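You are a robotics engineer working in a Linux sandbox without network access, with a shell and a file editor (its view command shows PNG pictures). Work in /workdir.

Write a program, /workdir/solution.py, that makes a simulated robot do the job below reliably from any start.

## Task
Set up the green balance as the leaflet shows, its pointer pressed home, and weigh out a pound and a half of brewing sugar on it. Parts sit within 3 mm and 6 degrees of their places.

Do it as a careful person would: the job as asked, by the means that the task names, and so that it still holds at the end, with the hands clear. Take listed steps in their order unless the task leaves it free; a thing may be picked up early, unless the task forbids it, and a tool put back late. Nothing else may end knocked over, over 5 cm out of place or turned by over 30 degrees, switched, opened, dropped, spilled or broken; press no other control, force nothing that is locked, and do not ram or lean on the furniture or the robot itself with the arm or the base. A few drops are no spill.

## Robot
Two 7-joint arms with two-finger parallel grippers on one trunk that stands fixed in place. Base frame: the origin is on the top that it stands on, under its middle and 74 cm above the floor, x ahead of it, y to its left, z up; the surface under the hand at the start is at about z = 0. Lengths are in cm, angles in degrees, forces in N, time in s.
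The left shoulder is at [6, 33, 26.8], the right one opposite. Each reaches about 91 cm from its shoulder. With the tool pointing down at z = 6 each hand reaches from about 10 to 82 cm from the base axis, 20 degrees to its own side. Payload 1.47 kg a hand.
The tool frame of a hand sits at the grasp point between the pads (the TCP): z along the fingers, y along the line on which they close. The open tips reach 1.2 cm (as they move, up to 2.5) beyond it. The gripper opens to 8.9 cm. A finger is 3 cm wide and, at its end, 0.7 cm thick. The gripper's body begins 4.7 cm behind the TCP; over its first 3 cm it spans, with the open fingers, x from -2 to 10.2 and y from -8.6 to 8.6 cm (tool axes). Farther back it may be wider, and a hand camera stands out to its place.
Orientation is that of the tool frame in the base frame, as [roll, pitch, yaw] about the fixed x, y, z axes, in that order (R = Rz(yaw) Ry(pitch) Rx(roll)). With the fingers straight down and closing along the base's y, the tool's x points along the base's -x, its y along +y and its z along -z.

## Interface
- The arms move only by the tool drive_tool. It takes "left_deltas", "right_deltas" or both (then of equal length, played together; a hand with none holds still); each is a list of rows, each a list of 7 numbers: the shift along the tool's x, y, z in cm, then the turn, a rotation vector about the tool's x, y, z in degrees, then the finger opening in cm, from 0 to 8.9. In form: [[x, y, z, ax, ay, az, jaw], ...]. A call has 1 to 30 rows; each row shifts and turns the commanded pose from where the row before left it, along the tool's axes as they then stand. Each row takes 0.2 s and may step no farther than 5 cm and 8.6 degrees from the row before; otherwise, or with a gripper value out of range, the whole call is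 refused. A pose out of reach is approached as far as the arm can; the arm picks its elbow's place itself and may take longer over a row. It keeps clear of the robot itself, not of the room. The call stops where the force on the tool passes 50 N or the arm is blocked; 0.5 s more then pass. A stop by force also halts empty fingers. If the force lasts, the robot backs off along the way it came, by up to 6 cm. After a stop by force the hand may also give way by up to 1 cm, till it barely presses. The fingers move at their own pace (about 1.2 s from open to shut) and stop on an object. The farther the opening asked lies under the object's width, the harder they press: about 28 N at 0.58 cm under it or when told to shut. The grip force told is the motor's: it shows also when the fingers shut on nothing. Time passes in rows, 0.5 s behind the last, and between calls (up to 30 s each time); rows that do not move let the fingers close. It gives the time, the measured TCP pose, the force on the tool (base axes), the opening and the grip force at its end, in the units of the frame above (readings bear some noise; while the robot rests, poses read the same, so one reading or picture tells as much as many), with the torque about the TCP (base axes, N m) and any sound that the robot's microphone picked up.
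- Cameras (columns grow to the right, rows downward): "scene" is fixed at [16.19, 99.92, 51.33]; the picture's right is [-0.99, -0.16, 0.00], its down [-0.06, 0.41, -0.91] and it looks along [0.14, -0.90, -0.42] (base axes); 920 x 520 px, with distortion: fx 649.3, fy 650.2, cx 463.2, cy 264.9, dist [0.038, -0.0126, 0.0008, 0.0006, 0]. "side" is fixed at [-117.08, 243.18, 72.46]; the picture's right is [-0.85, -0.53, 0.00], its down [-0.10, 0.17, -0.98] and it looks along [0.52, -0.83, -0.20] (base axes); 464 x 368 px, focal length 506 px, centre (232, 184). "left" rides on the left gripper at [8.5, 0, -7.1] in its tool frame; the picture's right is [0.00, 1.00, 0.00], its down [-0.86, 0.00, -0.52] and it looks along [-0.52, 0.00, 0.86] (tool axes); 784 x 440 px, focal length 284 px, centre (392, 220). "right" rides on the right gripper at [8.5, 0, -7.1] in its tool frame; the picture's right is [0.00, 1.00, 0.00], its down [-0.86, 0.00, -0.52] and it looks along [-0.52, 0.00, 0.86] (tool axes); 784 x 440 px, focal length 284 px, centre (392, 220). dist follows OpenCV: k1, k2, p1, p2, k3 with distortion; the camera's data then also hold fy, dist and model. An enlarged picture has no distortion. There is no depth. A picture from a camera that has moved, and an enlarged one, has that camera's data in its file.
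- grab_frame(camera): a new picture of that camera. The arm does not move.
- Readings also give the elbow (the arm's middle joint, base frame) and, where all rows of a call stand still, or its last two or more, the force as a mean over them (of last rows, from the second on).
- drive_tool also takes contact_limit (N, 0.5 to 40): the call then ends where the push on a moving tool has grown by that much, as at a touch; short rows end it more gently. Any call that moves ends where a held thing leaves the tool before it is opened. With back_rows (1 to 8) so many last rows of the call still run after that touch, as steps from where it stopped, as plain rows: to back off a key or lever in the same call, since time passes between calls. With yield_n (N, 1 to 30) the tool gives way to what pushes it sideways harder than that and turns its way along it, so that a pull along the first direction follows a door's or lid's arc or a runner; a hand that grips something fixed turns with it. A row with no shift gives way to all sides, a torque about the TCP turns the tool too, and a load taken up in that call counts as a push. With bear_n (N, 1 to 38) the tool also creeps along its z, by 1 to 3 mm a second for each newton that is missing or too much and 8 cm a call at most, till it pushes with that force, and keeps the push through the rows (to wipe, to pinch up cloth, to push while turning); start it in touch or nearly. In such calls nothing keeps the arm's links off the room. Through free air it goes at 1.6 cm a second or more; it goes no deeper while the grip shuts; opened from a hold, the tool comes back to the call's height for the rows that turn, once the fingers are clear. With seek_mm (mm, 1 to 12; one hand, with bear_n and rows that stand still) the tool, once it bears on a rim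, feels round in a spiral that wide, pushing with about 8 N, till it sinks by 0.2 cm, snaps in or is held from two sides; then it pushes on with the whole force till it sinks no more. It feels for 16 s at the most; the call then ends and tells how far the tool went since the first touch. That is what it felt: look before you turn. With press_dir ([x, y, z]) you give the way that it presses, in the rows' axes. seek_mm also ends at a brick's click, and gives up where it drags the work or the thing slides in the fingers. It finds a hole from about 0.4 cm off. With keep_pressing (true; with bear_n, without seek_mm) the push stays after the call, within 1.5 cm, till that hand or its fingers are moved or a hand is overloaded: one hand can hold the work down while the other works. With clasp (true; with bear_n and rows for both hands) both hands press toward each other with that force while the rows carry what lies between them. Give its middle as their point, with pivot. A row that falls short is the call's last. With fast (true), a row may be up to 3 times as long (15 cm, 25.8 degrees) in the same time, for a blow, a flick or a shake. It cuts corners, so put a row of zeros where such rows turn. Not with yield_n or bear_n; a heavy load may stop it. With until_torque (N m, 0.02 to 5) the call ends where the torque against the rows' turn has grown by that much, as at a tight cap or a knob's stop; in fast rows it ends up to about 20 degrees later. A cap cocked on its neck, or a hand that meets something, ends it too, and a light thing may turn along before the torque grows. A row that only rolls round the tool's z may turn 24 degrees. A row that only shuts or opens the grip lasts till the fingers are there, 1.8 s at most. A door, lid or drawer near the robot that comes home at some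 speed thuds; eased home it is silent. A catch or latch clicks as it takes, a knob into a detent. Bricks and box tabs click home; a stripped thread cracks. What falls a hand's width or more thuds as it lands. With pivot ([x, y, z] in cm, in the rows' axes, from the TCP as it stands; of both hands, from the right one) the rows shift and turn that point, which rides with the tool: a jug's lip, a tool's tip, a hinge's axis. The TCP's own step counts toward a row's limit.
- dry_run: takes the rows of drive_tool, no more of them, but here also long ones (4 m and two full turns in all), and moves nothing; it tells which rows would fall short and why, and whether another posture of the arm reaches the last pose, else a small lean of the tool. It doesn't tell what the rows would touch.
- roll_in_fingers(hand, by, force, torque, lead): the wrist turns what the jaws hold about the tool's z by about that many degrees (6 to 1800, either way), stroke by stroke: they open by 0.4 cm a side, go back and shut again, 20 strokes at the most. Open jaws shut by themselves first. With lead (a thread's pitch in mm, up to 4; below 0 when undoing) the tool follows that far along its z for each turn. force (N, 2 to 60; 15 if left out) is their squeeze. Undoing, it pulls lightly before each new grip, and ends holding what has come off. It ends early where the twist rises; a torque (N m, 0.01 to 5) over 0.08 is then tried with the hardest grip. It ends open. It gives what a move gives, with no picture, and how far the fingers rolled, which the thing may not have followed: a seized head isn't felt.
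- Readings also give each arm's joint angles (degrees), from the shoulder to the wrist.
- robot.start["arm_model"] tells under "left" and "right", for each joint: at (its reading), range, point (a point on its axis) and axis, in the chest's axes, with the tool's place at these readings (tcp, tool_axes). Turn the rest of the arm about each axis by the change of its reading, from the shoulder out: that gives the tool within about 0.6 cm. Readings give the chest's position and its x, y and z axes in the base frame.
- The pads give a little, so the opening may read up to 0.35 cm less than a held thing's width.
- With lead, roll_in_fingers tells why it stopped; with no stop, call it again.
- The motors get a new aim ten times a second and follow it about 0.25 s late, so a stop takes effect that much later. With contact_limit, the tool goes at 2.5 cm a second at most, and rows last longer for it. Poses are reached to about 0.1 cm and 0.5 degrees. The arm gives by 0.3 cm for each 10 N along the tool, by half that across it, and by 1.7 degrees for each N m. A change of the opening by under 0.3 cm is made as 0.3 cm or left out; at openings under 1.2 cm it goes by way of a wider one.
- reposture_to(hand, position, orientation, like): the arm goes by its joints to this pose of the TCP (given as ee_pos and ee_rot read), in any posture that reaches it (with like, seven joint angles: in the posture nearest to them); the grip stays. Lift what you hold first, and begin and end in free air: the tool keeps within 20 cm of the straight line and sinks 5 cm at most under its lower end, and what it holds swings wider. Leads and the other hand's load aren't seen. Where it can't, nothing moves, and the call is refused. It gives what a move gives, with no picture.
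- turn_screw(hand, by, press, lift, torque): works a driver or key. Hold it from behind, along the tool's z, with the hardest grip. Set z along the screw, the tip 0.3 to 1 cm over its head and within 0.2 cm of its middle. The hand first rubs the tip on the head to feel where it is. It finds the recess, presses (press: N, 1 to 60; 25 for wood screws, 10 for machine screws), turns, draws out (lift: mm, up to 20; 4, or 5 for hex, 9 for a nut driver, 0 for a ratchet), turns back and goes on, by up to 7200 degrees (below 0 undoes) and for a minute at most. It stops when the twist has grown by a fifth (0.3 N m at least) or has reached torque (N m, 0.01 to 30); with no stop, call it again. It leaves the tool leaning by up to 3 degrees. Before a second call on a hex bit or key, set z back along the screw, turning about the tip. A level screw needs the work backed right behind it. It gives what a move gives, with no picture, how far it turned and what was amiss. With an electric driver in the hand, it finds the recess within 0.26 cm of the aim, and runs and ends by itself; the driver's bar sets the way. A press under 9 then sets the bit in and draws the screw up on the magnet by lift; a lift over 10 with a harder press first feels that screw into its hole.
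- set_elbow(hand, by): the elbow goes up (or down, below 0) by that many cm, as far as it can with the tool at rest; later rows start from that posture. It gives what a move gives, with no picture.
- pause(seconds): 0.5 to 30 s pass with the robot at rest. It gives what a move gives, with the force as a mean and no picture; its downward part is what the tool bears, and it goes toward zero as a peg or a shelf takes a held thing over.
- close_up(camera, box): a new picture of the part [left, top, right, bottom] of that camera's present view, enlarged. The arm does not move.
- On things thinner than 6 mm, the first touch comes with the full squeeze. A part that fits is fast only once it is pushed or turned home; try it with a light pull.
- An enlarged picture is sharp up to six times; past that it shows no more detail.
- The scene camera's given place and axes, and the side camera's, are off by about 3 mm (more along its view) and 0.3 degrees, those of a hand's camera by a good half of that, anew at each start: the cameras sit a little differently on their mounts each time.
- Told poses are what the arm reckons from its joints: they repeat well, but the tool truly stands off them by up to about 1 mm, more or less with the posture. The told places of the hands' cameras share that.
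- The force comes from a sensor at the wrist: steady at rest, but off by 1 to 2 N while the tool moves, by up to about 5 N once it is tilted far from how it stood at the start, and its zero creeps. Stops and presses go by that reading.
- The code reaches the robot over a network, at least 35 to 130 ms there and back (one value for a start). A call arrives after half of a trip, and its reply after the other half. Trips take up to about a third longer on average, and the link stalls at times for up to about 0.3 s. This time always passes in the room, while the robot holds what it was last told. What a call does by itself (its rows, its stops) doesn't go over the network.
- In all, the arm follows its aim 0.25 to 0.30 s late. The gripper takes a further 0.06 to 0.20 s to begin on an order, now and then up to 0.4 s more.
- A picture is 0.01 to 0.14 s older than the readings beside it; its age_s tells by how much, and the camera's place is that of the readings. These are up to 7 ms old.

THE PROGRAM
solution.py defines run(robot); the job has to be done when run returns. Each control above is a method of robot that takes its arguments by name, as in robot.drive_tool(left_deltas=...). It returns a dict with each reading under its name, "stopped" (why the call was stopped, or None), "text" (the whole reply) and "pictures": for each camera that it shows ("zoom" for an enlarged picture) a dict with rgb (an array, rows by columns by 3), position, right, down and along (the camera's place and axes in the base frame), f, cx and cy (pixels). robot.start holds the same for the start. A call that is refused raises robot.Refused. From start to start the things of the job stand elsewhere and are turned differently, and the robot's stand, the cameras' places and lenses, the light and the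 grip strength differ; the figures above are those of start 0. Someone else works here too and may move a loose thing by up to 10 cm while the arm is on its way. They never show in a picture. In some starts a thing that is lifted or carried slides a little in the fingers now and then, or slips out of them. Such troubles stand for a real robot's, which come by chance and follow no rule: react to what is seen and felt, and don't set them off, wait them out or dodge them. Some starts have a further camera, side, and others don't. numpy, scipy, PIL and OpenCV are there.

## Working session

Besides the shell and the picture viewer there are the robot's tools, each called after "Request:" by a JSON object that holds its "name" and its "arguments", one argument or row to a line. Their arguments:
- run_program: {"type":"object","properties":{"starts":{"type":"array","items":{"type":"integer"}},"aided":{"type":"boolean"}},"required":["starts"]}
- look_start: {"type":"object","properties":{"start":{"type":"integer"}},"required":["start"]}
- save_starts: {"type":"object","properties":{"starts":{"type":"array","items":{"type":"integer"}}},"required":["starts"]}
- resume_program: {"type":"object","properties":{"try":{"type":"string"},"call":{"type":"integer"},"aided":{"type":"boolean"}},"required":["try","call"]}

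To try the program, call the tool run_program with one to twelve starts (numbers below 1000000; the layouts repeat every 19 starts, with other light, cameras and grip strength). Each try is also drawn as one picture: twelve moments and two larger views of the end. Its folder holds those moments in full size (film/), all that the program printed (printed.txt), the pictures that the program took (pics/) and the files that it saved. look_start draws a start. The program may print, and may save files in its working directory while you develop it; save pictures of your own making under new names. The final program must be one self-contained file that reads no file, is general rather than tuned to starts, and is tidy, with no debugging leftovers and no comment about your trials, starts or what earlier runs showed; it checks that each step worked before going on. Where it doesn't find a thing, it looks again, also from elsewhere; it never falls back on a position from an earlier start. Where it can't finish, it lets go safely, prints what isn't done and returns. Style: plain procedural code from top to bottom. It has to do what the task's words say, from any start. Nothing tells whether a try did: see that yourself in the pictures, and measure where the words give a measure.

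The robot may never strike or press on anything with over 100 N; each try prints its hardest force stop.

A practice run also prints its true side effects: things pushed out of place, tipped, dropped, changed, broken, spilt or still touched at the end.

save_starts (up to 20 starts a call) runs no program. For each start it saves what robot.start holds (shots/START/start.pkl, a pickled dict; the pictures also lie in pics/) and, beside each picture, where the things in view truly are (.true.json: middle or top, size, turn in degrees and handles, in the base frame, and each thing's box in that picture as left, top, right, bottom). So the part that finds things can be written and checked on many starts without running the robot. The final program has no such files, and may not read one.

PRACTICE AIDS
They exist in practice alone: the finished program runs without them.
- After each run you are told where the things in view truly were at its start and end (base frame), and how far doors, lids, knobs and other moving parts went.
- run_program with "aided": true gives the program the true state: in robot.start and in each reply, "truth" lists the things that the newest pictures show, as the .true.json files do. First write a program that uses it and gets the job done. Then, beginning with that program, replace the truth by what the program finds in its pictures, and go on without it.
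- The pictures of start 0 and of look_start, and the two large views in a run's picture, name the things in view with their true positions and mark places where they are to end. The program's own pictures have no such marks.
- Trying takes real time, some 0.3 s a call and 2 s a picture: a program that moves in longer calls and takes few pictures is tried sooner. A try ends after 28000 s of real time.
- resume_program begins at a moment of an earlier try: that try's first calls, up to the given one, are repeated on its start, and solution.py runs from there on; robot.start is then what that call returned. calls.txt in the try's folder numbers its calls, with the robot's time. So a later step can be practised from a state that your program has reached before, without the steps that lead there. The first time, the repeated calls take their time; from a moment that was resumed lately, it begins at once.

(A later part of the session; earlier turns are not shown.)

```bash
cd /workdir && wc -l src/*.py && cat src/a_geom.py src/b_things.py
```

```text
  149 src/a_geom.py
  206 src/b_things.py
  143 src/c_vision.py
  206 src/d_search.py
  238 src/e_motion.py
  192 src/f_look.py
  283 src/g_plan.py
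  339 src/h_steps.py
 1756 total
"""Sets up the green kitchen balance and weighs out a pound and a half of brewing sugar.

Lengths are in cm, angles in degrees and forces in N; a pose is a 4 x 4 matrix. Every thing is a
set of convex solids, which serves both to fit it to pictures and to keep the hands off it.
"""
import heapq
import itertools
from functools import lru_cache
from types import SimpleNamespace

import cv2
import numpy as np
from scipy import ndimage, optimize
from scipy.spatial import ConvexHull
from scipy.spatial.transform import Rotation

X, Y, Z = np.eye(3)
inverse = np.linalg.inv
length = np.linalg.norm


# ---------------------------------------------------------------------------------------------
# Poses and shapes
# ---------------------------------------------------------------------------------------------

def unit(vectors):
    return vectors / np.maximum(length(vectors, axis=-1, keepdims=True), 1e-9)


def wrap(angle):
    return (angle + 180) % 360 - 180


def bearing(vector):
    return np.degrees(np.arctan2(vector[..., 1], vector[..., 0]))


def turn(vector):
    return Rotation.from_rotvec(vector, degrees=True).as_matrix()


def turn_of(matrix):
    return Rotation.from_matrix(matrix).as_rotvec(degrees=True)


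def swing(start, end):
    """The shortest turn, as a rotation vector, from one direction to another."""
    axis = np.cross(start, end)
    return unit(axis + 1e-8 * X) * np.degrees(np.arctan2(length(axis), start @ end))


def frame(place=(0, 0, 0), axes=np.eye(3)):
    pose = np.eye(4)
    pose[:3, :3], pose[:3, 3] = axes, place
    return pose


def carried(pose, points):
    return np.asarray(points, float) @ pose[:3, :3].T + pose[:3, 3]


def shifted(pose, shift):
    return frame(shift) @ pose


def turned(pose, vector, pivot):
    axes = turn(vector)
    return frame(pivot - axes @ pivot, axes) @ pose


def apart(first, second):
    """The distance and the angle between two poses."""
    step = inverse(first) @ second
    return length(step[:3, 3]), length(turn_of(step[:3, :3]))


def corners(xs, ys, zs):
    return np.array(list(itertools.product(xs, ys, zs)), float)


def ring(radius, z, count=32):
    angles = np.arange(count) * 2 * np.pi / count
    radius /= np.cos(np.pi / count)
    return np.c_[radius * np.cos(angles), radius * np.sin(angles), np.full(count, z)]


def solid(colour, *point_sets, spacing=0.4):
    """The convex hull of the points: its planes, and points along its edges with their faces."""
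    hull = ConvexHull(np.vstack(point_sets))
    normals = hull.equations[:, :3]
    points, tangents, faces = [], [], []
    for face, (triangle, neighbours) in enumerate(zip(hull.simplices, hull.neighbors)):
        for index, other in enumerate(neighbours):
            if face < other and normals[face] @ normals[other] < 0.9999:
                start, end = hull.points[np.delete(triangle, index)]
                count = int(np.ceil(length(end - start) / spacing))
                points += [start + (end - start) * (k + 0.5) / count for k in range(count)]
                tangents += [(end - start) / count] * count
                faces += [normals[[face, other]]] * count
    planes = np.unique(hull.equations.round(6) + 0.0, axis=0)
    return SimpleNamespace(points=np.array(points), tangents=np.array(tangents),
                           faces=np.array(faces), colours=np.full(len(points), colour),
                           planes=planes, counts=np.array([len(planes)]))


def box(colour, xs, ys, zs, spacing=0.4):
    return solid(colour, corners(xs, ys, zs), spacing=spacing)


def vessel(shape, floor):
    """An open vessel keeps all its edges, but only its floor is solid."""
    shape.planes[shape.planes[:, 2].argmax(), 3] = -floor
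    return shape


def joined(shapes):
    return SimpleNamespace(**{key: np.concatenate([getattr(shape, key) for shape in shapes])
                              for key in vars(shapes[0])})


def placed(shape, pose):
    axes = pose[:3, :3].T
    return SimpleNamespace(points=carried(pose, shape.points), tangents=shape.tangents @ axes,
                           faces=shape.faces @ axes, colours=shape.colours,
                           planes=shape.planes @ inverse(pose), counts=shape.counts)


def per_solid(operation, values, shape):
    ends = np.cumsum(shape.counts).tolist()
    return np.array([operation.reduce(values[start:end]) for start, end in zip([0] + ends, ends)])


def distances(points, shape):
    """How far each point lies outside the shape; below zero inside it."""
    heights = shape.planes[:, :3] @ points.T + shape.planes[:, 3:]
    return per_solid(np.maximum, heights, shape).min(axis=0)


def hidden(eye, points, shape):
    """Which points the shape hides from the eye."""
    near = (shape.planes[:, :3] @ eye + shape.planes[:, 3])[:, None]
    far = shape.planes[:, :3] @ points.T + shape.planes[:, 3:]
    crossing = np.abs(near) / (np.abs(near - far) + 1e-9)
    enters = np.where(near > 0, np.where(far < 0, crossing, np.inf), 0)
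    leaves = np.where((near <= 0) & (far > 0), crossing, 1)
    enters, leaves = per_solid(np.maximum, enters, shape), per_solid(np.minimum, leaves, shape)
    return ((enters > 0.03) & (leaves > enters + 0.002)).any(axis=0)


# ---------------------------------------------------------------------------------------------
# The hand
# ---------------------------------------------------------------------------------------------

SIDES = {"left": 1, "right": -1}
OTHER = {"left": "right", "right": "left"}
SHOULDERS = {hand: np.array([6.0, 33.0 * side, 26.8]) for hand, side in SIDES.items()}
DOWN = np.diag([-1.0, 1.0, -1.0])
OPEN = 8.9
CAMERA = frame([8.5, 0, -7.1], turn(-31.17 * Y) @ turn(90 * Z))
FOCAL, PICTURE = 283.6, np.array([784, 440])


def tip(opening):
    """How far the finger tips reach beyond the TCP."""
    return np.sqrt(5.5 ** 2 - (opening / 2 - 0.9) ** 2) - 2.98


@lru_cache(maxsize=None)
def hand_shape(opening):
    end, inner = tip(opening), opening / 2
    joint_y = np.interp(opening, [0, 3, 6, OPEN], [5.2, 6.6, 7.8, 8.7])
    joint_z = np.interp(opening, [0, 3, 6, OPEN], [-3.7, -4.5, -5.5, -6.8])
    solids = [solid("", corners([-2.5, 2.5], [-5.2, 5.2], [-4.6]),
                    corners([-3.8, 3.8], [-5.2, 5.2], [-15]), spacing=1.5),
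              box("", [-5.4, -3], [-2.5, 2.5], [-12, -8.5], 1.5),
              solid("", carried(CAMERA, corners([-1.4, 1.4], [-1.4, 1.4], [-2.9, -0.1])),
                    corners([3.7], [-1, 1], [-13.5, -11]), spacing=1.5),
              solid("", ring(4.5, -15, 8), ring(4.5, -30, 8), spacing=2)]
    for side in (-1, 1):
        pad = [side * inner, side * (inner + 0.7)]
        solids += [solid("", corners([-1.5, 1.5], pad, [end - 4.1, end - 0.15]),
                         corners([-1.35, 1.35], pad, [end])),
                   box("", [-0.75, 0.75], [side * inner, side * (inner + 1.3)],
                       [end - 4.5, end - 1], 0.8),
                   solid("", corners([-1.3, 1.3], [side * (inner + 0.3), side * (inner + 1.6)],
                                     [end - 3.8]),
                         corners([-0.7, 0.7], [side * joint_y], [joint_z + 0.4, joint_z - 1]),
                         corners([-1.3, 1.3], [side * 1.5], [-6]), spacing=0.8)]
    return joined(solids)


# ---------------------------------------------------------------------------------------------
# The kit. The balance's frame lies on the table under its pivot, with x towards the leaflet and
# y towards the spike; a part's frame lies in the middle of its foot.
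# ---------------------------------------------------------------------------------------------

BOARD_TOP = 0.9
ROUND = range(0, 360, 15)
BEAM_ARM, BEAM_SWING, PIVOT = 10.0, 4.0, 6.7 * Z
BOARD = box("", [-11, 21], [-40, 40], [-1, BOARD_TOP], 1)
LEAFLET = solid("", corners([22.2, 42], [-22.3, 22.3], [0, 0.4]),
                corners([40.3, 42], [-22.3, 22.3], [26.5]), spacing=1)
FRAME = joined([
    box("green", [-5, 5], [-13.5, 13.5], [BOARD_TOP, 2.7]),
    box("green", [2.25, 3.35], [-3.4, 3.4], [7.95, 9.6]),
    *(solid("green", corners(xs, [-3.2, 3.2], [2.7]), corners(xs, [-1.05, 1.05], [7.6]))
      for xs in ([1.3, 1.95], [-1.3, -1.95])),
    box("", [14.4, 15.6], [4.05, 10.95], [BOARD_TOP, 2.1]),
    box("", [14.7, 15.3], [-0.3, 0.3], [BOARD_TOP, 2.1])])
BEAM = joined([box("dark", [-1.1, 1.1], [-10.5, 10.5], [6.1, 7.3]),
               solid("", ring(0.3, 7.3, 8), ring(0.3, 8.6, 8))])
SPIKE = joined([solid("dark", ring(2.39, 8.55), ring(2.39, 8.9)),
                solid("", ring(0.5, 8.9, 8), ring(0.5, 14.7, 8))])
CRADLE = joined([box("dark", [-10.2, 10.2], [-1.2, 1.2], [8.55, 8.9]),
                 box("dark", [-1.2, 1.2], [-4.2, 4.2], [8.55, 8.9]),
                 *(box("dark", [9.8 * side, 10.2 * side], [-1.2, 1.2], [8.9, 10.2])
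                   for side in (-1, 1)),
                 *(box("dark", [-1.2, 1.2], [3.85 * side, 4.2 * side], [8.9, 10.2])
                   for side in (-1, 1))])


def balance_shape(tilt):
    """The balance with its beam level (0), or its spike's side down (1) or up (-1)."""
    arm = turn(-tilt * BEAM_SWING * X) @ (BEAM_ARM * Y)
    return joined([FRAME, placed(BEAM, turned(frame(), -tilt * BEAM_SWING * X, PIVOT)),
                   placed(SPIKE, frame(arm)), placed(CRADLE, frame(-arm))])


def grip(point, closing, width, bites, cost=0.0):
    """Where a part may be taken. The jaws close along `closing`; a bite tells how far their tips
    go past the point, and how far off the pads' middle it lies. Earlier bites are better."""
    return SimpleNamespace(point=np.array(point, float), closing=closing, width=width,
                           bites=bites, cost=cost)


def patch(points, normal, colour, share):
    """A stretch of a part's surface, and the share of it that has the colour."""
    return SimpleNamespace(points=points + 0.05 * normal, normal=normal, colour=colour, share=share)


def kind(shape, grips, turns=ROUND, rests=(Z, X), flips=(), patches=()):
    """A sort of part: the turns about its axis that change nothing, which of its directions may
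    point up at rest, and the flips that only its patches tell apart."""
    low, high = shape.points.min(axis=0), shape.points.max(axis=0)
    return SimpleNamespace(shape=shape, colour=shape.colours[0], middle=(low + high) / 2,
                           size=high - low, grips=grips, turns=turns, rests=rests, flips=flips,
                           patches=patches)


def spokes(step, span=180):
    return [turn(angle * Z) @ Y for angle in range(0, span, step)]


def disc(radii, z):
    return np.vstack([ring(radius, z, 48) for radius in radii])


def weight_kind(radius, height):
    bites = ((0.5, 0), (0.15, 0), (0.2, 0.6))
    return kind(solid("dark", ring(radius, 0), ring(radius, height)),
                [grip(height / 2 * Z, spoke, 2 * radius, bites) for spoke in spokes(15)],
                flips=[180 * Y])


def pack_kind(colour, height):
    patches = [patch(disc([1.6, 1.9], height), Z, colour, 0.0),
               patch(disc([1.6, 1.9], 0), -Z, colour, 1.0)]
    for side in spokes(90, 360):
        row = 2.55 * side + np.outer(np.linspace(-2.2, 2.2, 20), np.cross(Z, side))
        patches += [patch(row + 0.67 * height * Z, side, colour, 0.0),
                    patch(row + 0.33 * height * Z, side, colour, 0.8)]
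    grips = [grip(z * Z, spoke, 5.3, ((1.5, 0), (0.3, 0)), cost) for spoke in spokes(90)
             for z, cost in ((height - 2.2, 0), (height / 2 + 1, 0.1), (2.5, 1))]
    return kind(box(colour, [-2.55, 2.55], [-2.55, 2.55], [0, height]), grips, (0, 90, 180, 270),
                (Z, X, Y), [180 * Y], patches)


def plate_kind():
    quarters = [angle * X for angle in (0, 90, 180, 270)]
    patches = []
    for side in (-1, 1):
        scale = corners([0.2 * side], np.linspace(-2, 2, 60), np.linspace(3.2, 5.4, 16))
        for quarter, share in zip(quarters, (0.14, 0.07, 0.0, 0.07)):
            patches.append(patch(carried(turned(frame(), quarter, 2.9 * Z), scale), side * X,
                                 "print", share))
    grips = [grip((0, 0, 4.0), X, 0.4, ((1.2, 0), (0.2, 0))),
             grip((0, 0, 4.0), Y, 6.0, ((0.6, 0), (0.12, 0), (0, 1.0)), 1),
             *(grip(point, X, 0.4, ((0.8, 0), (0, 0)), 0.5)
               for point in ((0, 1.5, 3.8), (0, -1.5, 3.8), (0, 0, 1.6)))]
    return kind(box("cream", [-0.2, 0.2], [-3, 3], [0, 5.8]), grips, (0, 180), (X,), quarters[1:],
                patches)


def pointer_kind():
    hub = solid("red", ring(0.72, 0, 16), ring(0.72, 1.62, 16), ring(0.27, 2.12, 16), spacing=0.2)
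    needle = solid("red", ring(0.27, 2.12, 16), ring(0.08, 5.6, 16), spacing=0.2)
    bites = ((0.5, 0), (0.2, 0), (0.4, 0.9), (0.2, 0.6), (0.2, 0.9), (0, 0), (0, 0.3), (0, 0.6),
             (0, 0.8))
    grips = [grip(z * Z, turn(roll * Z) @ Y, width, bites, cost + abs(roll) / 30)
             for roll in (0, 10, -10, 20, -20, 45, -45, 90)
             for z, width, cost in ((0.85, 1.4, 0), (3.0, 0.45, 1), (3.9, 0.45, 1.5))]
    grips.append(grip(2.8 * Z, Z, 5.6, ((0.55, 0), (0.5, 0.8)), 3))
    return kind(joined([hub, needle]), grips, rests=(X,))


def dish_kind():
    bites = ((0.5, 0), (0.1, 0), (0.1, 0.6))
    return kind(vessel(solid("brass", ring(4.2, 0), ring(4.55, 0.65), ring(4.58, 1.7)), 0.4),
                [grip(4.31 * spoke + 1.1 * Z, spoke, 0.55, bites) for spoke in spokes(15, 360)],
                rests=(Z,), flips=[180 * Y])


def pan_kind():
    rounded = [ring(radius, z, 12) + corner for radius, z in ((0.2, 0), (0.6, 1), (0.6, 3))
               for corner in corners([-9, 9], [-3, 3], [0])]
    bites = ((0.7, 0), (0.2, 0))
    grips = [grip((x, 0, 2), Y, 7.4, bites, abs(x) / 3) for x in (-3.5, 0, 3.5)]
    grips += [grip((x, y, 2), Y, 0.4, bites, 2) for x in (-3.5, 0, 3.5) for y in (-3.5, 3.5)]
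    return kind(vessel(solid("brass", *rounded), 0.4), grips, (0, 180), (Z,), [180 * Y])


def seat_of(place, mouth, slack, pounds=0.0, play=0.25, lifts=(0,), approach=0 * X, push_fit=False):
    """A part's place on the level balance. The part comes in from `approach` beside it and goes
    straight down from the height `mouth`. It is let go one of the `lifts` above the place, or
    where it sticks with under the share `slack` of its way to go; it may end `play` off."""
    return SimpleNamespace(place=np.array(place), mouth=mouth, slack=slack, pounds=pounds,
                           play=play, lifts=lifts, approach=np.array(approach), push_fit=push_fit)


def thing_of(name, sort, seat=None):
    return SimpleNamespace(name=name, kind=sort, seat=seat, pose=None, last_seen=None,
                           seated=False, tries=0)


def kit():
    """The parts in the leaflet's order, then the things that are to stay where they are."""
    pack = pack_kind("orange", 11.8)
    return [
        thing_of("scale plate", plate_kind(), seat_of((2.8, 0, 8.4), 9.6, 0.5)),
        thing_of("pointer", pointer_kind(),
                 seat_of((0, 0, 7.35), 8.6, 0.5, lifts=(0.2, 0.6, 0.8), push_fit=True)),
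        thing_of("weight dish", dish_kind(),
                 seat_of((0, BEAM_ARM, 8.9), 14.7, 0.6, 0.4, 0.3, lifts=(0, 0.35, 0.7))),
        thing_of("pan", pan_kind(), seat_of((0, -BEAM_ARM, 8.9), 10.2, 0.2, 0.4)),
        thing_of("one-pound weight", weight_kind(2.9, 2.5),
                 seat_of((0, BEAM_ARM, 9.3), 14.7, 0.3, 1.0, 0.4)),
        thing_of("half-pound weight", weight_kind(2.3, 2.0),
                 seat_of((0, BEAM_ARM, 11.8), 14.7, 0.4, 0.5, 0.4)),
        *(thing_of(f"{count} pack of brewing sugar", pack,
                   seat_of((x, -BEAM_ARM, 9.3), 11.9, 0.4, 0.5, 0.8, approach=(-1, -7.5, 0)))
          for count, x in (("first", 6), ("second", 0), ("third", -6))),
        thing_of("quarter-pound weight", weight_kind(1.8, 1.7)),
        thing_of("pack of granulated sugar", pack_kind("blue", 9.6))]
```

```bash
cd /workdir && cat src/c_vision.py
```

```text
# ---------------------------------------------------------------------------------------------
# Pictures
# ---------------------------------------------------------------------------------------------

def ramp(values, start, end):
    return np.clip((values - start) / (end - start), 0, 1)


def colour_maps(rgb):
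    """For each colour of the kit, how much every pixel of a white-balanced picture has it."""
    red, green, blue = np.log(rgb + 8).transpose(2, 0, 1)
    warm, yellow, light = red - green, green - blue, rgb.max(axis=2)
    light = light / np.percentile(rgb[::4, ::4, 1], 65)
    golden = ramp(0.12 + 0.25 * yellow - warm, -0.03, 0.03)
    wooden = cv2.dilate(ramp(warm, 0.115, 0.15), np.ones((4, 4)))
    paper = cv2.morphologyEx(light, cv2.MORPH_CLOSE, np.ones((11, 11)))
    return {"print": ramp(light / (paper + 0.01), 0.9, 0.75),
            "green": ramp(-warm, 0.03, 0.12) * ramp(yellow, -0.06, 0) * ramp(yellow, 0.45, 0.3),
            "red": ramp(warm - 1.5 * np.abs(yellow), 0.1, 0.4),
            "blue": ramp(-yellow, 0.1, 0.25),
            "brass": ramp(yellow - np.maximum(warm, 0), 0.24, 0.45) * golden,
            "orange": ramp(warm, 0.24, 0.36) * ramp(yellow - 0.7 * warm, -0.05, 0.05) * (1 - golden),
            "cream": ramp(warm + yellow, 0.07, 0.15) * ramp(warm, -0.04, 0) * (1 - wooden)
            * ramp(yellow, 0.5, 0.35) * ramp(light, 0.5, 0.7),
            "dark": ramp(light, 0.9, 0.5) * ramp(np.hypot(warm, yellow), 0.4, 0.12)}


def view_of(picture, white, mount):
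    """A picture with its colours mapped and its camera's pose corrected by the mount's error."""
    told = frame(picture["position"], np.c_[picture["right"], picture["down"], picture["along"]])
    rgb = cv2.GaussianBlur((picture["rgb"] / white).astype(np.float32), (0, 0), 0.7)
    return SimpleNamespace(told=told, pose=told @ mount, focal=picture["f"], rgb=rgb,
                           centre=np.array([picture["cx"], picture["cy"]]) - 0.5,
                           maps=colour_maps(rgb), hands=[])


def pixels(view, points):
    local = (points - view.pose[:3, 3]) @ view.pose[:3, :3]
    return view.centre + view.focal * local[..., :2] / np.maximum(local[..., 2:], 0.01)


def in_frame(view, points):
    where = pixels(view, points)
    return ((where > 2) & (where < PICTURE - 3)).all(axis=-1)


def sampled(view, image, points):
    """The image's values where the points show."""
    where = pixels(view, points).reshape(-1, 2).astype(np.float32)
    rows = np.resize(where, (len(where) // 4096 + 1, min(len(where) + 1, 4096), 2))
    values = cv2.remap(image, rows, None, cv2.INTER_LINEAR).reshape(-1, *image.shape[2:])
    return values[:len(where)].reshape(*points.shape[:-1], *image.shape[2:])


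def visible(view, points, blockers):
    return in_frame(view, points) & ~hidden(view.pose[:3, 3], points,
                                            joined(blockers + view.hands))


def probes(view, shape, blockers, scale):
    """Short lines across the shape's visible edges, and how strongly an edge shows along each."""
    rays = shape.points - view.pose[:3, 3]
    facing = np.einsum("nfk,nk->nf", shape.faces, rays) < 0
    outline = facing[:, 0] != facing[:, 1]
    crease = facing.all(axis=1) & (shape.faces.prod(axis=1).sum(axis=1) < 0.5) & (scale < 0.1)
    chosen = np.flatnonzero((outline | crease) & (shape.colours != ""))
    points, rays = shape.points[chosen], rays[chosen]
    across = np.cross(shape.tangents[chosen], unit(rays))
    normals = unit(across) * np.sign((across * shape.faces[chosen].sum(axis=1)).sum(axis=1))[:, None]
    pixel = max(np.mean(rays @ view.pose[:3, 2]), 1) / view.focal
    scale = max(scale, 0.8 * pixel)
    clear = ~hidden(view.pose[:3, 3], points, shape)
    for side in (-1, 1):
        clear &= visible(view, points + (side * normals - 2 * unit(rays)) * (0.12 + scale / 2),
                         blockers)
    chosen, points, normals = chosen[clear], points[clear], normals[clear]
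    offsets = np.linspace(-3, 3, 31) * scale
    step = max(0.2 * scale, 1.2 * pixel)
    lines = points[:, None] + normals[:, None] * offsets[:, None]
    reach = normals[:, None] * step
    contrast = length(sampled(view, view.rgb, lines + reach)
                      - sampled(view, view.rgb, lines - reach), axis=-1)
    gate = np.zeros_like(contrast)
    for colour in set(shape.colours[chosen]):
        own = shape.colours[chosen] == colour
        inside, outside = (sampled(view, view.maps[colour], lines[own] + side * 1.7 * reach[own])
                           for side in (-1, 1))
        gate[own] = np.maximum(ramp(inside - outside, 0.03, 0.35) * outline[chosen[own], None],
                               0.25 * inside * (scale < 0.1))
    gate *= in_frame(view, lines + 2 * reach) & in_frame(view, lines - 2 * reach)
    peaks = contrast == ndimage.maximum_filter1d(contrast, 3, mode="constant", cval=np.inf)
    strengths = peaks * gate * contrast ** 2 / (contrast ** 2 + 12 ** 2)
    return SimpleNamespace(points=points, normals=normals, offsets=offsets, scale=scale,
                           strengths=strengths, outline=outline[chosen],
                           lengths=length(across[clear], axis=1), noise=np.hypot(0.04, scale / 2))


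def fit(shape, pose, views, blockers, spread, start=0.4, axes=np.eye(3), camera_spread=(0,) * 6):
    """Fits the shape's edges to the views and gives its pose and the share of its outline found.

    The spreads tell how far the pose (along and about the axes) and the views' camera may be off;
    the camera's correction is made in the views themselves.
    """
    spreads = np.r_[spread, camera_spread] * np.tile(np.repeat([1, np.pi / 180], 3), 2)
    total = np.zeros(12)
    scales = [scale for scale in (0.8, 0.6, 0.4, 0.3, 0.2, 0.12, 0.07, 0.05) if scale <= start]
    for scale in scales:
        body = placed(shape, pose)
        pivot = body.points.mean(axis=0)
        lines = [probes(view, body, blockers, scale) for view in views]
        slopes = [np.c_[line.normals @ axes, np.cross(line.points - pivot, line.normals) @ axes,
                        -line.normals @ view.pose[:3, :3],
                        np.cross(view.pose[:3, 3] - line.points, line.normals) @ view.pose[:3, :3]]
                  * spreads for view, line in zip(views, lines)]
        step = np.zeros(12)
        for _ in range(5):
            matrix, vector, found, expected = np.eye(12), -total, 0.0, 1.0
            for line, slope in zip(lines, slopes):
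                misses = (line.offsets - (slope @ step)[:, None]) / line.scale
                pulls = line.strengths * np.exp(-misses ** 2 / 2) + 1e-9
                targets = pulls @ line.offsets / pulls.sum(axis=1)
                sure = pulls.max(axis=1)
                weights = sure * line.lengths / line.noise ** 2
                matrix += slope.T @ (slope * weights[:, None])
                vector = vector + slope.T @ (weights * targets)
                near = line.strengths * np.exp(-(misses * line.scale / (0.1 + line.scale / 2)) ** 2)
                found += near.max(axis=1) @ (line.lengths * line.outline)
                expected += line.lengths @ line.outline
            step = np.linalg.solve(matrix, vector)
        total += step
        step = step * spreads
        pose = shifted(turned(pose, np.degrees(axes @ step[3:6]), pivot), axes @ step[:3])
        for view in views:
            view.pose = view.pose @ frame(step[6:9], turn(np.degrees(step[9:])))
    return pose, found / max(expected, 0.75 * min(len(views), 3) * np.ptp(shape.points, axis=0).sum())


def best_fit(shape, pose, views, blockers, spread, axes=np.eye(3)):
    """The fit next to the expected pose, unless one farther off is clearly better."""
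    near, far = (fit(shape, pose, views, blockers, spread, start, axes) for start in (0.2, 0.8))
    return far if far[1] > near[1] + 0.03 else near
```

```bash
cd /workdir && cat src/d_search.py src/e_motion.py
```

```text
# ---------------------------------------------------------------------------------------------
# Finding things in pictures
# ---------------------------------------------------------------------------------------------

FOUND, LIKELY, SURE = 0.3, 0.5, 0.75


def among(thing, things):
    return any(thing is other for other in things)


def bodies(state, *but):
    """The balance and the things whose places are known, as they stand."""
    return [placed(balance_shape(state.tilt), state.balance)] + [
        placed(thing.kind.shape, thing.pose) for thing in state.things
        if thing.pose is not None and not among(thing, but)]


def tilt_with(state, *more):
    """Which way the seated parts, and these as well, tip the beam."""
    loads = [thing.seat.pounds * thing.seat.place[1] for thing in state.things
             if thing.seated or among(thing, more)]
    return int(np.sign(round(sum(loads), 3)))


def seat_rise(part, tilt):
    return -tilt * part.seat.place[1] * np.sin(np.radians(BEAM_SWING)) * Z


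def seat_pose(state, part):
    return state.balance @ frame(part.seat.place + seat_rise(part, state.tilt))


def tip_beam(state, tilt):
    """Notes the beam's tilt; the seated parts go with it."""
    for part in state.things:
        if part.seated:
            part.pose = shifted(part.pose, seat_rise(part, tilt - state.tilt))
    state.tilt = tilt


def ground(state, points):
    """The height of the board or the table under the points."""
    local = carried(inverse(state.balance), points) * [1, 1, 0]
    return BOARD_TOP * (distances(local, BOARD) < 0)


def rolled_up(sort, pose):
    """A round part's pose, turned about its axis so that its y lies level."""
    return pose @ frame(axes=turn(bearing(pose[2]) * Z)) if sort.turns is ROUND else pose


def laid_flat(state, sort, pose):
    """The nearest pose in which the part lies flat on the board or the table."""
    pose, middle = rolled_up(sort, pose), carried(pose, sort.middle)
    up = max([*sort.rests, *-np.array(sort.rests)], key=lambda up: pose[2, :3] @ up)
    level = turned(pose, swing(pose[:3, :3] @ up, Z), middle)
    drop = carried(level, sort.shape.points)[:, 2].min() - ground(state, middle[None])[0]
    return shifted(level, -drop * Z)


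def footing(state, thing, pose):
    """How well the thing could stay in the pose: 1 where it is held up on all sides, less where it
    would tip, and 0 in mid-air or inside another thing."""
    body, middle = placed(thing.kind.shape, pose), carried(pose, thing.kind.middle)
    others = joined(bodies(state, thing) + [placed(joined([BOARD, LEAFLET]), state.balance)])
    points = np.vstack([body.points, (body.points + middle) / 2])
    own = np.minimum(distances(points, others), points[:, 2])
    gaps = np.r_[own, distances(others.points, body)]
    if gaps.min() > 0.6 or (own < -0.6).mean() > 0.02:
        return 0.0
    contacts = np.vstack([points, others.points])[gaps < gaps.min() + 0.4] - middle
    overhang = (contacts @ np.transpose(spokes(30, 360))).min(axis=0).max()
    return 1 - 0.3 * ramp(overhang, 0, 1)


def refined(state, thing, pose, views):
    """Fits the thing to the views, once freely and once lying flat, which is the likelier."""
    sort, blockers = thing.kind, bodies(state, thing)
    free, support = best_fit(sort.shape, pose, views, blockers, (1, 1, 0.6, 10, 10, 20))
    flat, backing = fit(sort.shape, laid_flat(state, sort, free), views, blockers, (1, 1, 0, 0, 0, 20))
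    return [SimpleNamespace(pose=pose, flat=pose is flat,
                            score=(share > FOUND) * share * odds * footing(state, thing, pose))
            for pose, share, odds in ((rolled_up(sort, free), support, 1), (flat, backing, 1.35))]


def coloured_points(state, thing, views):
    """Points in free space that have the thing's colour in most views that show them."""
    grid = np.mgrid[-28:41:0.7, -62:52:0.7, 0.4:18:0.7].reshape(3, -1).T
    points = carried(state.balance, grid)
    votes = np.array([sampled(view, cv2.dilate(view.maps[thing.kind.colour], np.ones((3, 3))), points)
                      > 0.5 for view in views])
    framed = np.array([in_frame(view, points) for view in views])
    chosen = np.flatnonzero(votes.sum(axis=0) >= np.maximum(2, 0.4 * framed.sum(axis=0)))
    known = bodies(state, thing) + [placed(BOARD, state.balance), state.room]
    kept = []
    for batch in np.array_split(chosen, len(chosen) // 3000 + 1):
        batch = batch[distances(points[batch], joined(known)) > 0.1]
        seen = np.array([visible(view, points[batch], known) for view in views])
        if thing.kind.colour == "cream":
            for view, row in zip(views, seen):
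                eye = view.pose[:3, 3]
                behind = eye + (points[batch] - eye) * eye[2] / (eye[2] - points[batch, 2:])
                row &= ~hidden(eye, behind, state.room)
        count = (seen & votes[:, batch]).sum(axis=0)
        kept.append(points[batch[count >= np.maximum(2, 0.7 * seen.sum(axis=0))]])
    return np.vstack(kept)


def unexplained(state, thing, view):
    """The map of the thing's colour, less where known things of that colour show."""
    grid = np.mgrid[1.5:PICTURE[1]:4, 1.5:PICTURE[0]:4][::-1].transpose(1, 2, 0)
    rays = np.dstack([(grid - view.centre) / view.focal, np.ones(grid.shape[:2])]).reshape(-1, 3)
    far, known = carried(view.pose, 200 * rays), np.zeros(len(rays), np.float32)
    for body in bodies(state, thing):
        if thing.kind.colour in body.colours:
            known += hidden(view.pose[:3, 3], far, body)
    known = cv2.resize(known.reshape(grid.shape[:2]), tuple(PICTURE))
    return view.maps[thing.kind.colour] * (known == 0)


def cover(sort, views, maps, middles, axes, margin):
    """For many poses at once: how much more of the part's colour shows inside its outline than
    at a margin outside."""
    picks = np.linspace(0, len(sort.shape.points) - 1, 90).astype(int)
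    edge, faces = sort.shape.points[picks] - sort.middle, sort.shape.faces[picks]
    inner = edge * np.resize([0.9, 0.8, 0.5], (90, 1))
    outer = edge + np.resize([margin, margin / 2], (90, 1)) * unit(faces.sum(axis=1))
    inner, outer = (middles[:, None] + points @ axes.transpose(0, 2, 1) for points in (inner, outer))
    gains, counts, totals = 0.0, 0, 0
    for view, own in zip(views, maps):
        eyes = np.einsum("nk,nkj->nj", view.pose[:3, 3] - middles, axes)
        facing = [eyes @ faces[:, side].T > (faces[:, side] * edge).sum(axis=1) for side in (0, 1)]
        outline = facing[0] != facing[1]
        framed = outline & in_frame(view, outer)
        inside = sampled(view, (own + view.maps[sort.colour]) / 2, inner)
        gains = gains + ((inside - sampled(view, own, outer)) * framed).sum(axis=1)
        counts, totals = counts + framed.sum(axis=1), totals + outline.sum(axis=1)
    return gains / np.maximum(counts, 2.5 * totals / len(views) + 1)


def guesses(state, thing, points, views, maps, up):
    """Likely poses among the points, best first: at rest with `up` upward, or anyhow if None."""
    sort, known, random, count = thing.kind, joined(bodies(state, thing)), state.random, 2000
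    cells = np.unique(points // 5, axis=0, return_inverse=True)[1].ravel()
    odds = 1 / np.bincount(cells)[cells] ** 0.7
    middles = points[random.choice(len(points), count, p=odds / odds.sum())]
    if up is None:
        axes, free = Rotation.random(count, random).as_matrix(), np.ones(3)
    else:
        axes, free = turn(np.outer(random.uniform(0, 360, count), Z)) @ turn(swing(up, Z)), Z
    for wobble, modes in ((1.0, 16), (1.2, 10), (1.0, 8), (0.7, 6), (0.5, 5), (0.35, 4), (0.2, 4)):
        middles = middles + random.normal(0, 0.6 * wobble, middles.shape)
        axes = turn(random.normal(0, 14 * wobble, middles.shape) * free) @ axes
        if up is not None:
            resting = ground(state, middles) + sort.size @ up / 2
            middles[:, 2] = np.where(middles[:, 2] < resting + 1.3, resting, middles[:, 2])
        scores = cover(sort, views, maps, middles, axes, 0.5 + wobble)
        scores -= distances(middles, known) < 0.2 * sort.size.min()
        left, groups = np.argsort(-scores), []
        while len(left) and len(groups) < modes:
            near = length(middles[left] - middles[left[0]], axis=1) < 4
            groups.append(np.resize(left[near][:8], 120))
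            left = left[~near]
        best = [(scores[group[0]], frame(middles[group[0]], axes[group[0]]) @ frame(-sort.middle))
                for group in groups]
        middles, axes = middles[np.concatenate(groups)], axes[np.concatenate(groups)]
    return [pose for score, pose in best if score > max(0.15, 0.6 * best[0][0])]


def right_way_up(state, thing, pose, views):
    """Of the poses with the same outline, the one whose print agrees with the views."""
    options = [pose] + [pose @ turned(frame(), flip, thing.kind.middle) for flip in thing.kind.flips]
    errors = np.zeros(len(options))
    for (index, option), area, view in itertools.product(enumerate(options), thing.kind.patches, views):
        points = carried(option, area.points)
        facing = unit(view.pose[:3, 3] - points[0]) @ option[:3, :3] @ area.normal
        seen = visible(view, points, bodies(state, thing)) if facing > 0.55 else np.zeros(1)
        if seen.mean() > 0.6:
            share = sampled(view, view.maps[area.colour], points[seen]).mean()
            errors[index] += (share - area.share) ** 2 * facing * view.focal
    return options[np.argmin(errors - [0.01 * option[2, 2] for option in options])]


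def search(state, thing, views, hints=()):
    """Looks for the thing at the hinted poses and, unless it is surely there, all over the views;
    gives the best fit, whose pose is None if there is none."""
    def best_of(fits, poses):
        return max(fits + [result for pose in poses for result in refined(state, thing, pose, views)],
                   key=lambda result: result.score)

    best = best_of([SimpleNamespace(pose=None, flat=True, score=0.0)], hints)
    if best.score < SURE:
        points = coloured_points(state, thing, views)
        maps = [unexplained(state, thing, view) for view in views]
        for up in (Z, X, None, None):
            if len(points) and best.score < SURE:
                best = best_of([best], guesses(state, thing, points, views, maps, up))
    if not best.flat:
        middle = carried(best.pose, thing.kind.middle)
        best = best_of([best], [turned(best.pose, 12 * axis, middle) for axis in spokes(60, 360)])
    if best.pose is not None:
        best.pose = right_way_up(state, thing, best.pose, views)
    return best


# ---------------------------------------------------------------------------------------------
# Moving the hands
# ---------------------------------------------------------------------------------------------

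LOW_FLOOR, HIGH_FLOOR = 3.5, 14.5
JOINT_STEPS = np.array([4, 5, 6, 6, 10, 8, 14])
ROBOT = joined([solid("", ring(8, 0, 12) + foot, ring(8, 60, 12) + foot, spacing=2)
                for foot in ([0, 0, 0], [6, 33, 0], [6, -33, 0])])


def tool(state, hand):
    """The measured pose of the hand."""
    axes = Rotation.from_euler("xyz", state.reading[hand + "_ee_rot"], degrees=True).as_matrix()
    return frame(state.reading[hand + "_ee_pos"] + state.skew[hand], axes)


def hand_body(state, hand):
    opening = np.clip(round(state.reading[hand + "_width"], 1), 0, OPEN)
    return placed(hand_shape(opening), tool(state, hand))


def wrist(hand, poses):
    """Where the wrist lies from the shoulder, for one pose of the hand or many."""
    return poses[..., :3, 3] - 25 * poses[..., :3, 2] - SHOULDERS[hand]


def twist_of(hand, poses):
    """How far the wrist is turned from the middle of its range."""
    yaw = np.arctan2(-poses[..., 1, 0] - poses[..., 0, 1], poses[..., 1, 1] - poses[..., 0, 0])
    azimuth = bearing(poses[..., :3, 3] - SHOULDERS[hand])
    return wrap(np.degrees(yaw) - azimuth - 175 * SIDES[hand])


def line(start, end, step=3.0, sweep=7.0):
    distance, angle = apart(start, end)
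    count = int(np.ceil(max(distance / step, angle / sweep) - 1e-6))
    vector = turn_of(start[:3, :3].T @ end[:3, :3])
    return [frame(start[:3, 3] + share * (end - start)[:3, 3], start[:3, :3] @ turn(share * vector))
            for share in np.linspace(0, 1, count + 1)[1:]]


def gap(body, obstacles):
    """The least distance between the body and the obstacles, as far as it is under 1.5 cm."""
    least = 1.5
    low, high = body.points.min(axis=0) - least, body.points.max(axis=0) + least
    middle, half = (low + high) / 2, (high - low) / 2
    for other in obstacles:
        beyond = other.planes @ [*middle, 1] - np.abs(other.planes[:, :3]) @ half
        if least > -0.3 and per_solid(np.maximum, beyond, other).min() < 0:
            near = other.points[(np.abs(other.points - middle) < half).all(axis=1)]
            least = min(least, distances(body.points, other).min(),
                        distances(near, body).min(initial=least))
    return least


def fixtures(state, hand):
    """What the hand has to keep off besides the things: the room, the robot and its idle hand."""
    return [state.room, ROBOT, placed(hand_shape(OPEN), lookout(state, OTHER[hand]))]


def rows_through(poses, opening):
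    steps = [inverse(before) @ after for before, after in zip(poses, poses[1:])]
    return [np.r_[step[:3, 3], turn_of(step[:3, :3]), opening].tolist() for step in steps]


def play(state, hand, poses, **options):
    rows = rows_through(poses, state.opening[hand])
    state.reading = state.robot.drive_tool(**{hand + "_deltas": rows}, **options)


def drive(state, hand, path, **guard):
    """Moves the hand through the poses; gives why it didn't get to the last one, or None."""
    for first in range(0, len(path), 26):
        now, ahead = tool(state, hand), path[first:first + 26]
        play(state, hand, [now, *line(now, ahead[0], 4.9, 8.5), *ahead[1:], ahead[-1], ahead[-1]],
             **guard)
        distance, angle = apart(ahead[-1], tool(state, hand))
        if state.reading["stopped"] or distance > 0.8 or angle > 3:
            return state.reading["stopped"] or "the hand fell short"
    return None


def move(state, hand, pose, step=0.5, touch=6):
    """Moves the hand straight to the pose, but no farther than to a touch."""
    return drive(state, hand, line(tool(state, hand), pose, step, 4), contact_limit=touch)


def rise(state, hand, height):
    return move(state, hand, shifted(tool(state, hand), height * Z), touch=15)


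def set_jaws(state, hand, opening):
    state.opening[hand] = float(np.clip(opening, 0, OPEN))
    play(state, hand, [frame()] * 4)


def arm_at(state, hand, angles):
    """The pose of the hand at these joint angles, and the place and the axis of each joint."""
    model = state.robot.start["arm_model"][hand]
    link, places, axes = frame(state.robot.start["chest position"] + state.skew[hand]), [], []
    turns = turn((angles - model["at"])[:, None] * model["axis"])
    for rotation, point, axis in zip(turns, model["point"], model["axis"]):
        places.append(carried(link, point))
        axes.append(link[:3, :3] @ axis)
        link = link @ frame(point - rotation @ point, rotation)
    return SimpleNamespace(hand=link @ frame(model["tcp"], np.transpose(model["tool_axes"])),
                           places=np.array(places), axes=np.array(axes))


def posture(state, hand, pose, like=None):
    """Joint angles that bring the hand to the pose, or near it, with the elbow no farther out
    than the shoulder: those next to `like`, or else those that twist the arm least."""
    side, stiffness = SIDES[hand], np.full(7, 0.025)
    low, high = np.transpose(state.robot.start["arm_model"][hand]["range"]) + [[5], [-5]]
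    if like is None:
        like = np.r_[-side * bearing(wrist(hand, pose)), 0, 0, 130, 0, 50,
                     side * twist_of(hand, pose)]
        stiffness *= [0.1, 0.1, 1, 0.1, 0.7, 0.1, 0.1]
    angles = like
    for _ in range(40):
        arm = arm_at(state, hand, angles)
        shift, spin = (pose - arm.hand)[:3, 3], turn_of(pose[:3, :3] @ arm.hand[:3, :3].T)
        speeds = np.radians(np.cross(arm.axes, arm.hand[:3, 3] - arm.places)).T
        flare = max(0, side * (arm.places[3] - SHOULDERS[hand])[1] - 1)
        flaring = side * np.radians(np.cross(arm.axes, arm.places[3] - arm.places))[:3, 1]
        excess = angles - np.clip(angles, low, high)
        step = np.linalg.lstsq(
            np.vstack([2 * speeds, 0.4 * arm.axes.T, np.r_[flaring * (flare > 0), np.zeros(4)],
                       np.diag(excess != 0), np.diag(stiffness), 0.03 * np.eye(7)]),
            np.r_[2 * shift, 0.4 * spin, -flare, -excess, stiffness * (like - angles), np.zeros(7)],
            rcond=None)[0]
        angles = angles + step / max(1, length(step) / 25)
        if length(step) < 0.2:
            break
    return np.clip(angles, low, high)


def glide(state, hand, path, stride=8):
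    """Takes the arm through a path of joint angles in free air, leaving out those that lie on the
    straight way between others; gives why it didn't get to the end, or None."""
    path = np.array([state.reading[hand + "_joint angles"], *path])
    while len(path) > 1:
        for count in range(min(stride, len(path) - 1), 0, -1):
            changes = (path[:count + 1] - path[0]) / JOINT_STEPS
            along = unit(changes[-1])
            if length(changes - np.outer(changes @ along, along), axis=1).max() < 0.35:
                break
        path = path[count:]
        pose = arm_at(state, hand, path[0]).hand
        try:
            state.reading = state.robot.reposture_to(
                hand=hand, position=(pose[:3, 3] - state.skew[hand]).tolist(), like=path[0].tolist(),
                orientation=Rotation.from_matrix(pose[:3, :3]).as_euler("xyz", True).tolist())
            stopped = state.reading["stopped"]
        except state.robot.Refused:
            stopped = move(state, hand, pose, touch=10)
        if stopped:
            return stopped
    return None


def at_height(pose, height):
    return shifted(pose, (height - pose[2, 3]) * Z)


def clear_height(state, moving, pose, floor):
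    """How low the pose may come down from above with the moving shape well clear of the things."""
    obstacles = bodies(state) + [placed(LEAFLET, state.balance)]
    lowest = floor + pose[2, 3] - carried(pose, moving.points)[:, 2].min()
    for height in lowest + np.arange(24, -1, -1.5):
        if gap(placed(moving, at_height(pose, height)), obstacles) < 1.4:
            return height + 1.5
    return lowest


def transit(state, hand, moving, end, low):
    """Joint angles that take the moving shape from above the hand's place to above the end. They
    change evenly, but for what it takes to keep off the walls and above the things."""
    first, last = np.array(state.reading[hand + "_joint angles"]), posture(state, hand, end)
    even = np.linspace(first, last, int(length((last - first) / JOINT_STEPS)) + 2)
    poses = [tool(state, hand), *(arm_at(state, hand, angles).hand for angles in even[1:-1]), end]
    for pose, _ in itertools.product(poses[1:-1], range(6)):
        if gap(placed(moving, at_height(pose, 25)), fixtures(state, hand)) < 1.3:
            pose[:2, 3] += 2 * unit((state.balance - pose)[:2, 3])
    needs = [clear_height(state, moving, pose, LOW_FLOOR if low else HIGH_FLOOR) for pose in poses]
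    needs[0], needs[-1] = max(needs[0], poses[0][2, 3]), max(needs[-1], end[2, 3])
    path = []
    for index, (pose, angles) in enumerate(zip(poses, even)):
        top = min(max(needs[:index + 2]), max(needs[max(index - 1, 0):])) if low else max(needs)
        climb = np.linspace(needs[index], top, int(np.ceil((top - needs[index]) / 4)) + 1)
        for height in climb[1:] if index == 0 else climb[::-1] if pose is end else [top]:
            path.append(posture(state, hand, at_height(pose, height), angles))
    return needs[0], path


def lift_to(state, hand, height):
    """Takes the hand straight up; by its joints if the arm is folded, or its elbow swings out."""
    start, angles = tool(state, hand), [np.array(state.reading[hand + "_joint angles"])]
    path = line(start, at_height(start, height), 2)
    if angles[0][3] < 158:
        return drive(state, hand, path)
    for pose in path:
        angles.append(posture(state, hand, pose, angles[-1]))
    return glide(state, hand, angles[1:], 1)


def travel(state, hand, end, opening=OPEN, load=None):
    """Takes the hand up, over everything and gently down to the end. A load is carried no higher
    than it must be, as long as the places of all other things are known."""
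    low = load and sum(thing.pose is None for thing in state.things) == 1
    height, path = transit(state, hand, load or hand_shape(opening), end, low)
    stopped = lift_to(state, hand, height)
    if not load and opening != state.opening[hand]:
        set_jaws(state, hand, opening)
    stopped = stopped or glide(state, hand, path, 4 if load else 8)
    return stopped or (move(state, hand, end) if apart(tool(state, hand), end)[0] > 0.9 else None)


def eye_pose(hand, eye, roll=0.0):
    """The hand's pose that has its camera look down and a little ahead from the eye, or from as
    near to it as the arm reaches."""
    out = (eye - SHOULDERS[hand]) * [1, 1, 0]
    eye = eye - unit(out) * max(0, length(out) + eye[2] / 2 - 70)
    yaw = SIDES[hand] * max(0, SIDES[hand] * bearing(out) + 32)
    axes = turn(roll * X) @ turn(yaw * Z) @ turn(20 * Y) @ DOWN
    return frame(eye - axes @ CAMERA[:3, 3], axes)


def lookout(state, hand):
    """Where the idle hand waits, with the balance in its camera's view."""
    return eye_pose(hand, carried(state.balance, [2, 34 * SIDES[hand], 37]), -20 * SIDES[hand])


def stand_aside(state, hand):
    if apart(tool(state, hand), lookout(state, hand))[0] > 1:
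        travel(state, hand, lookout(state, hand))
```

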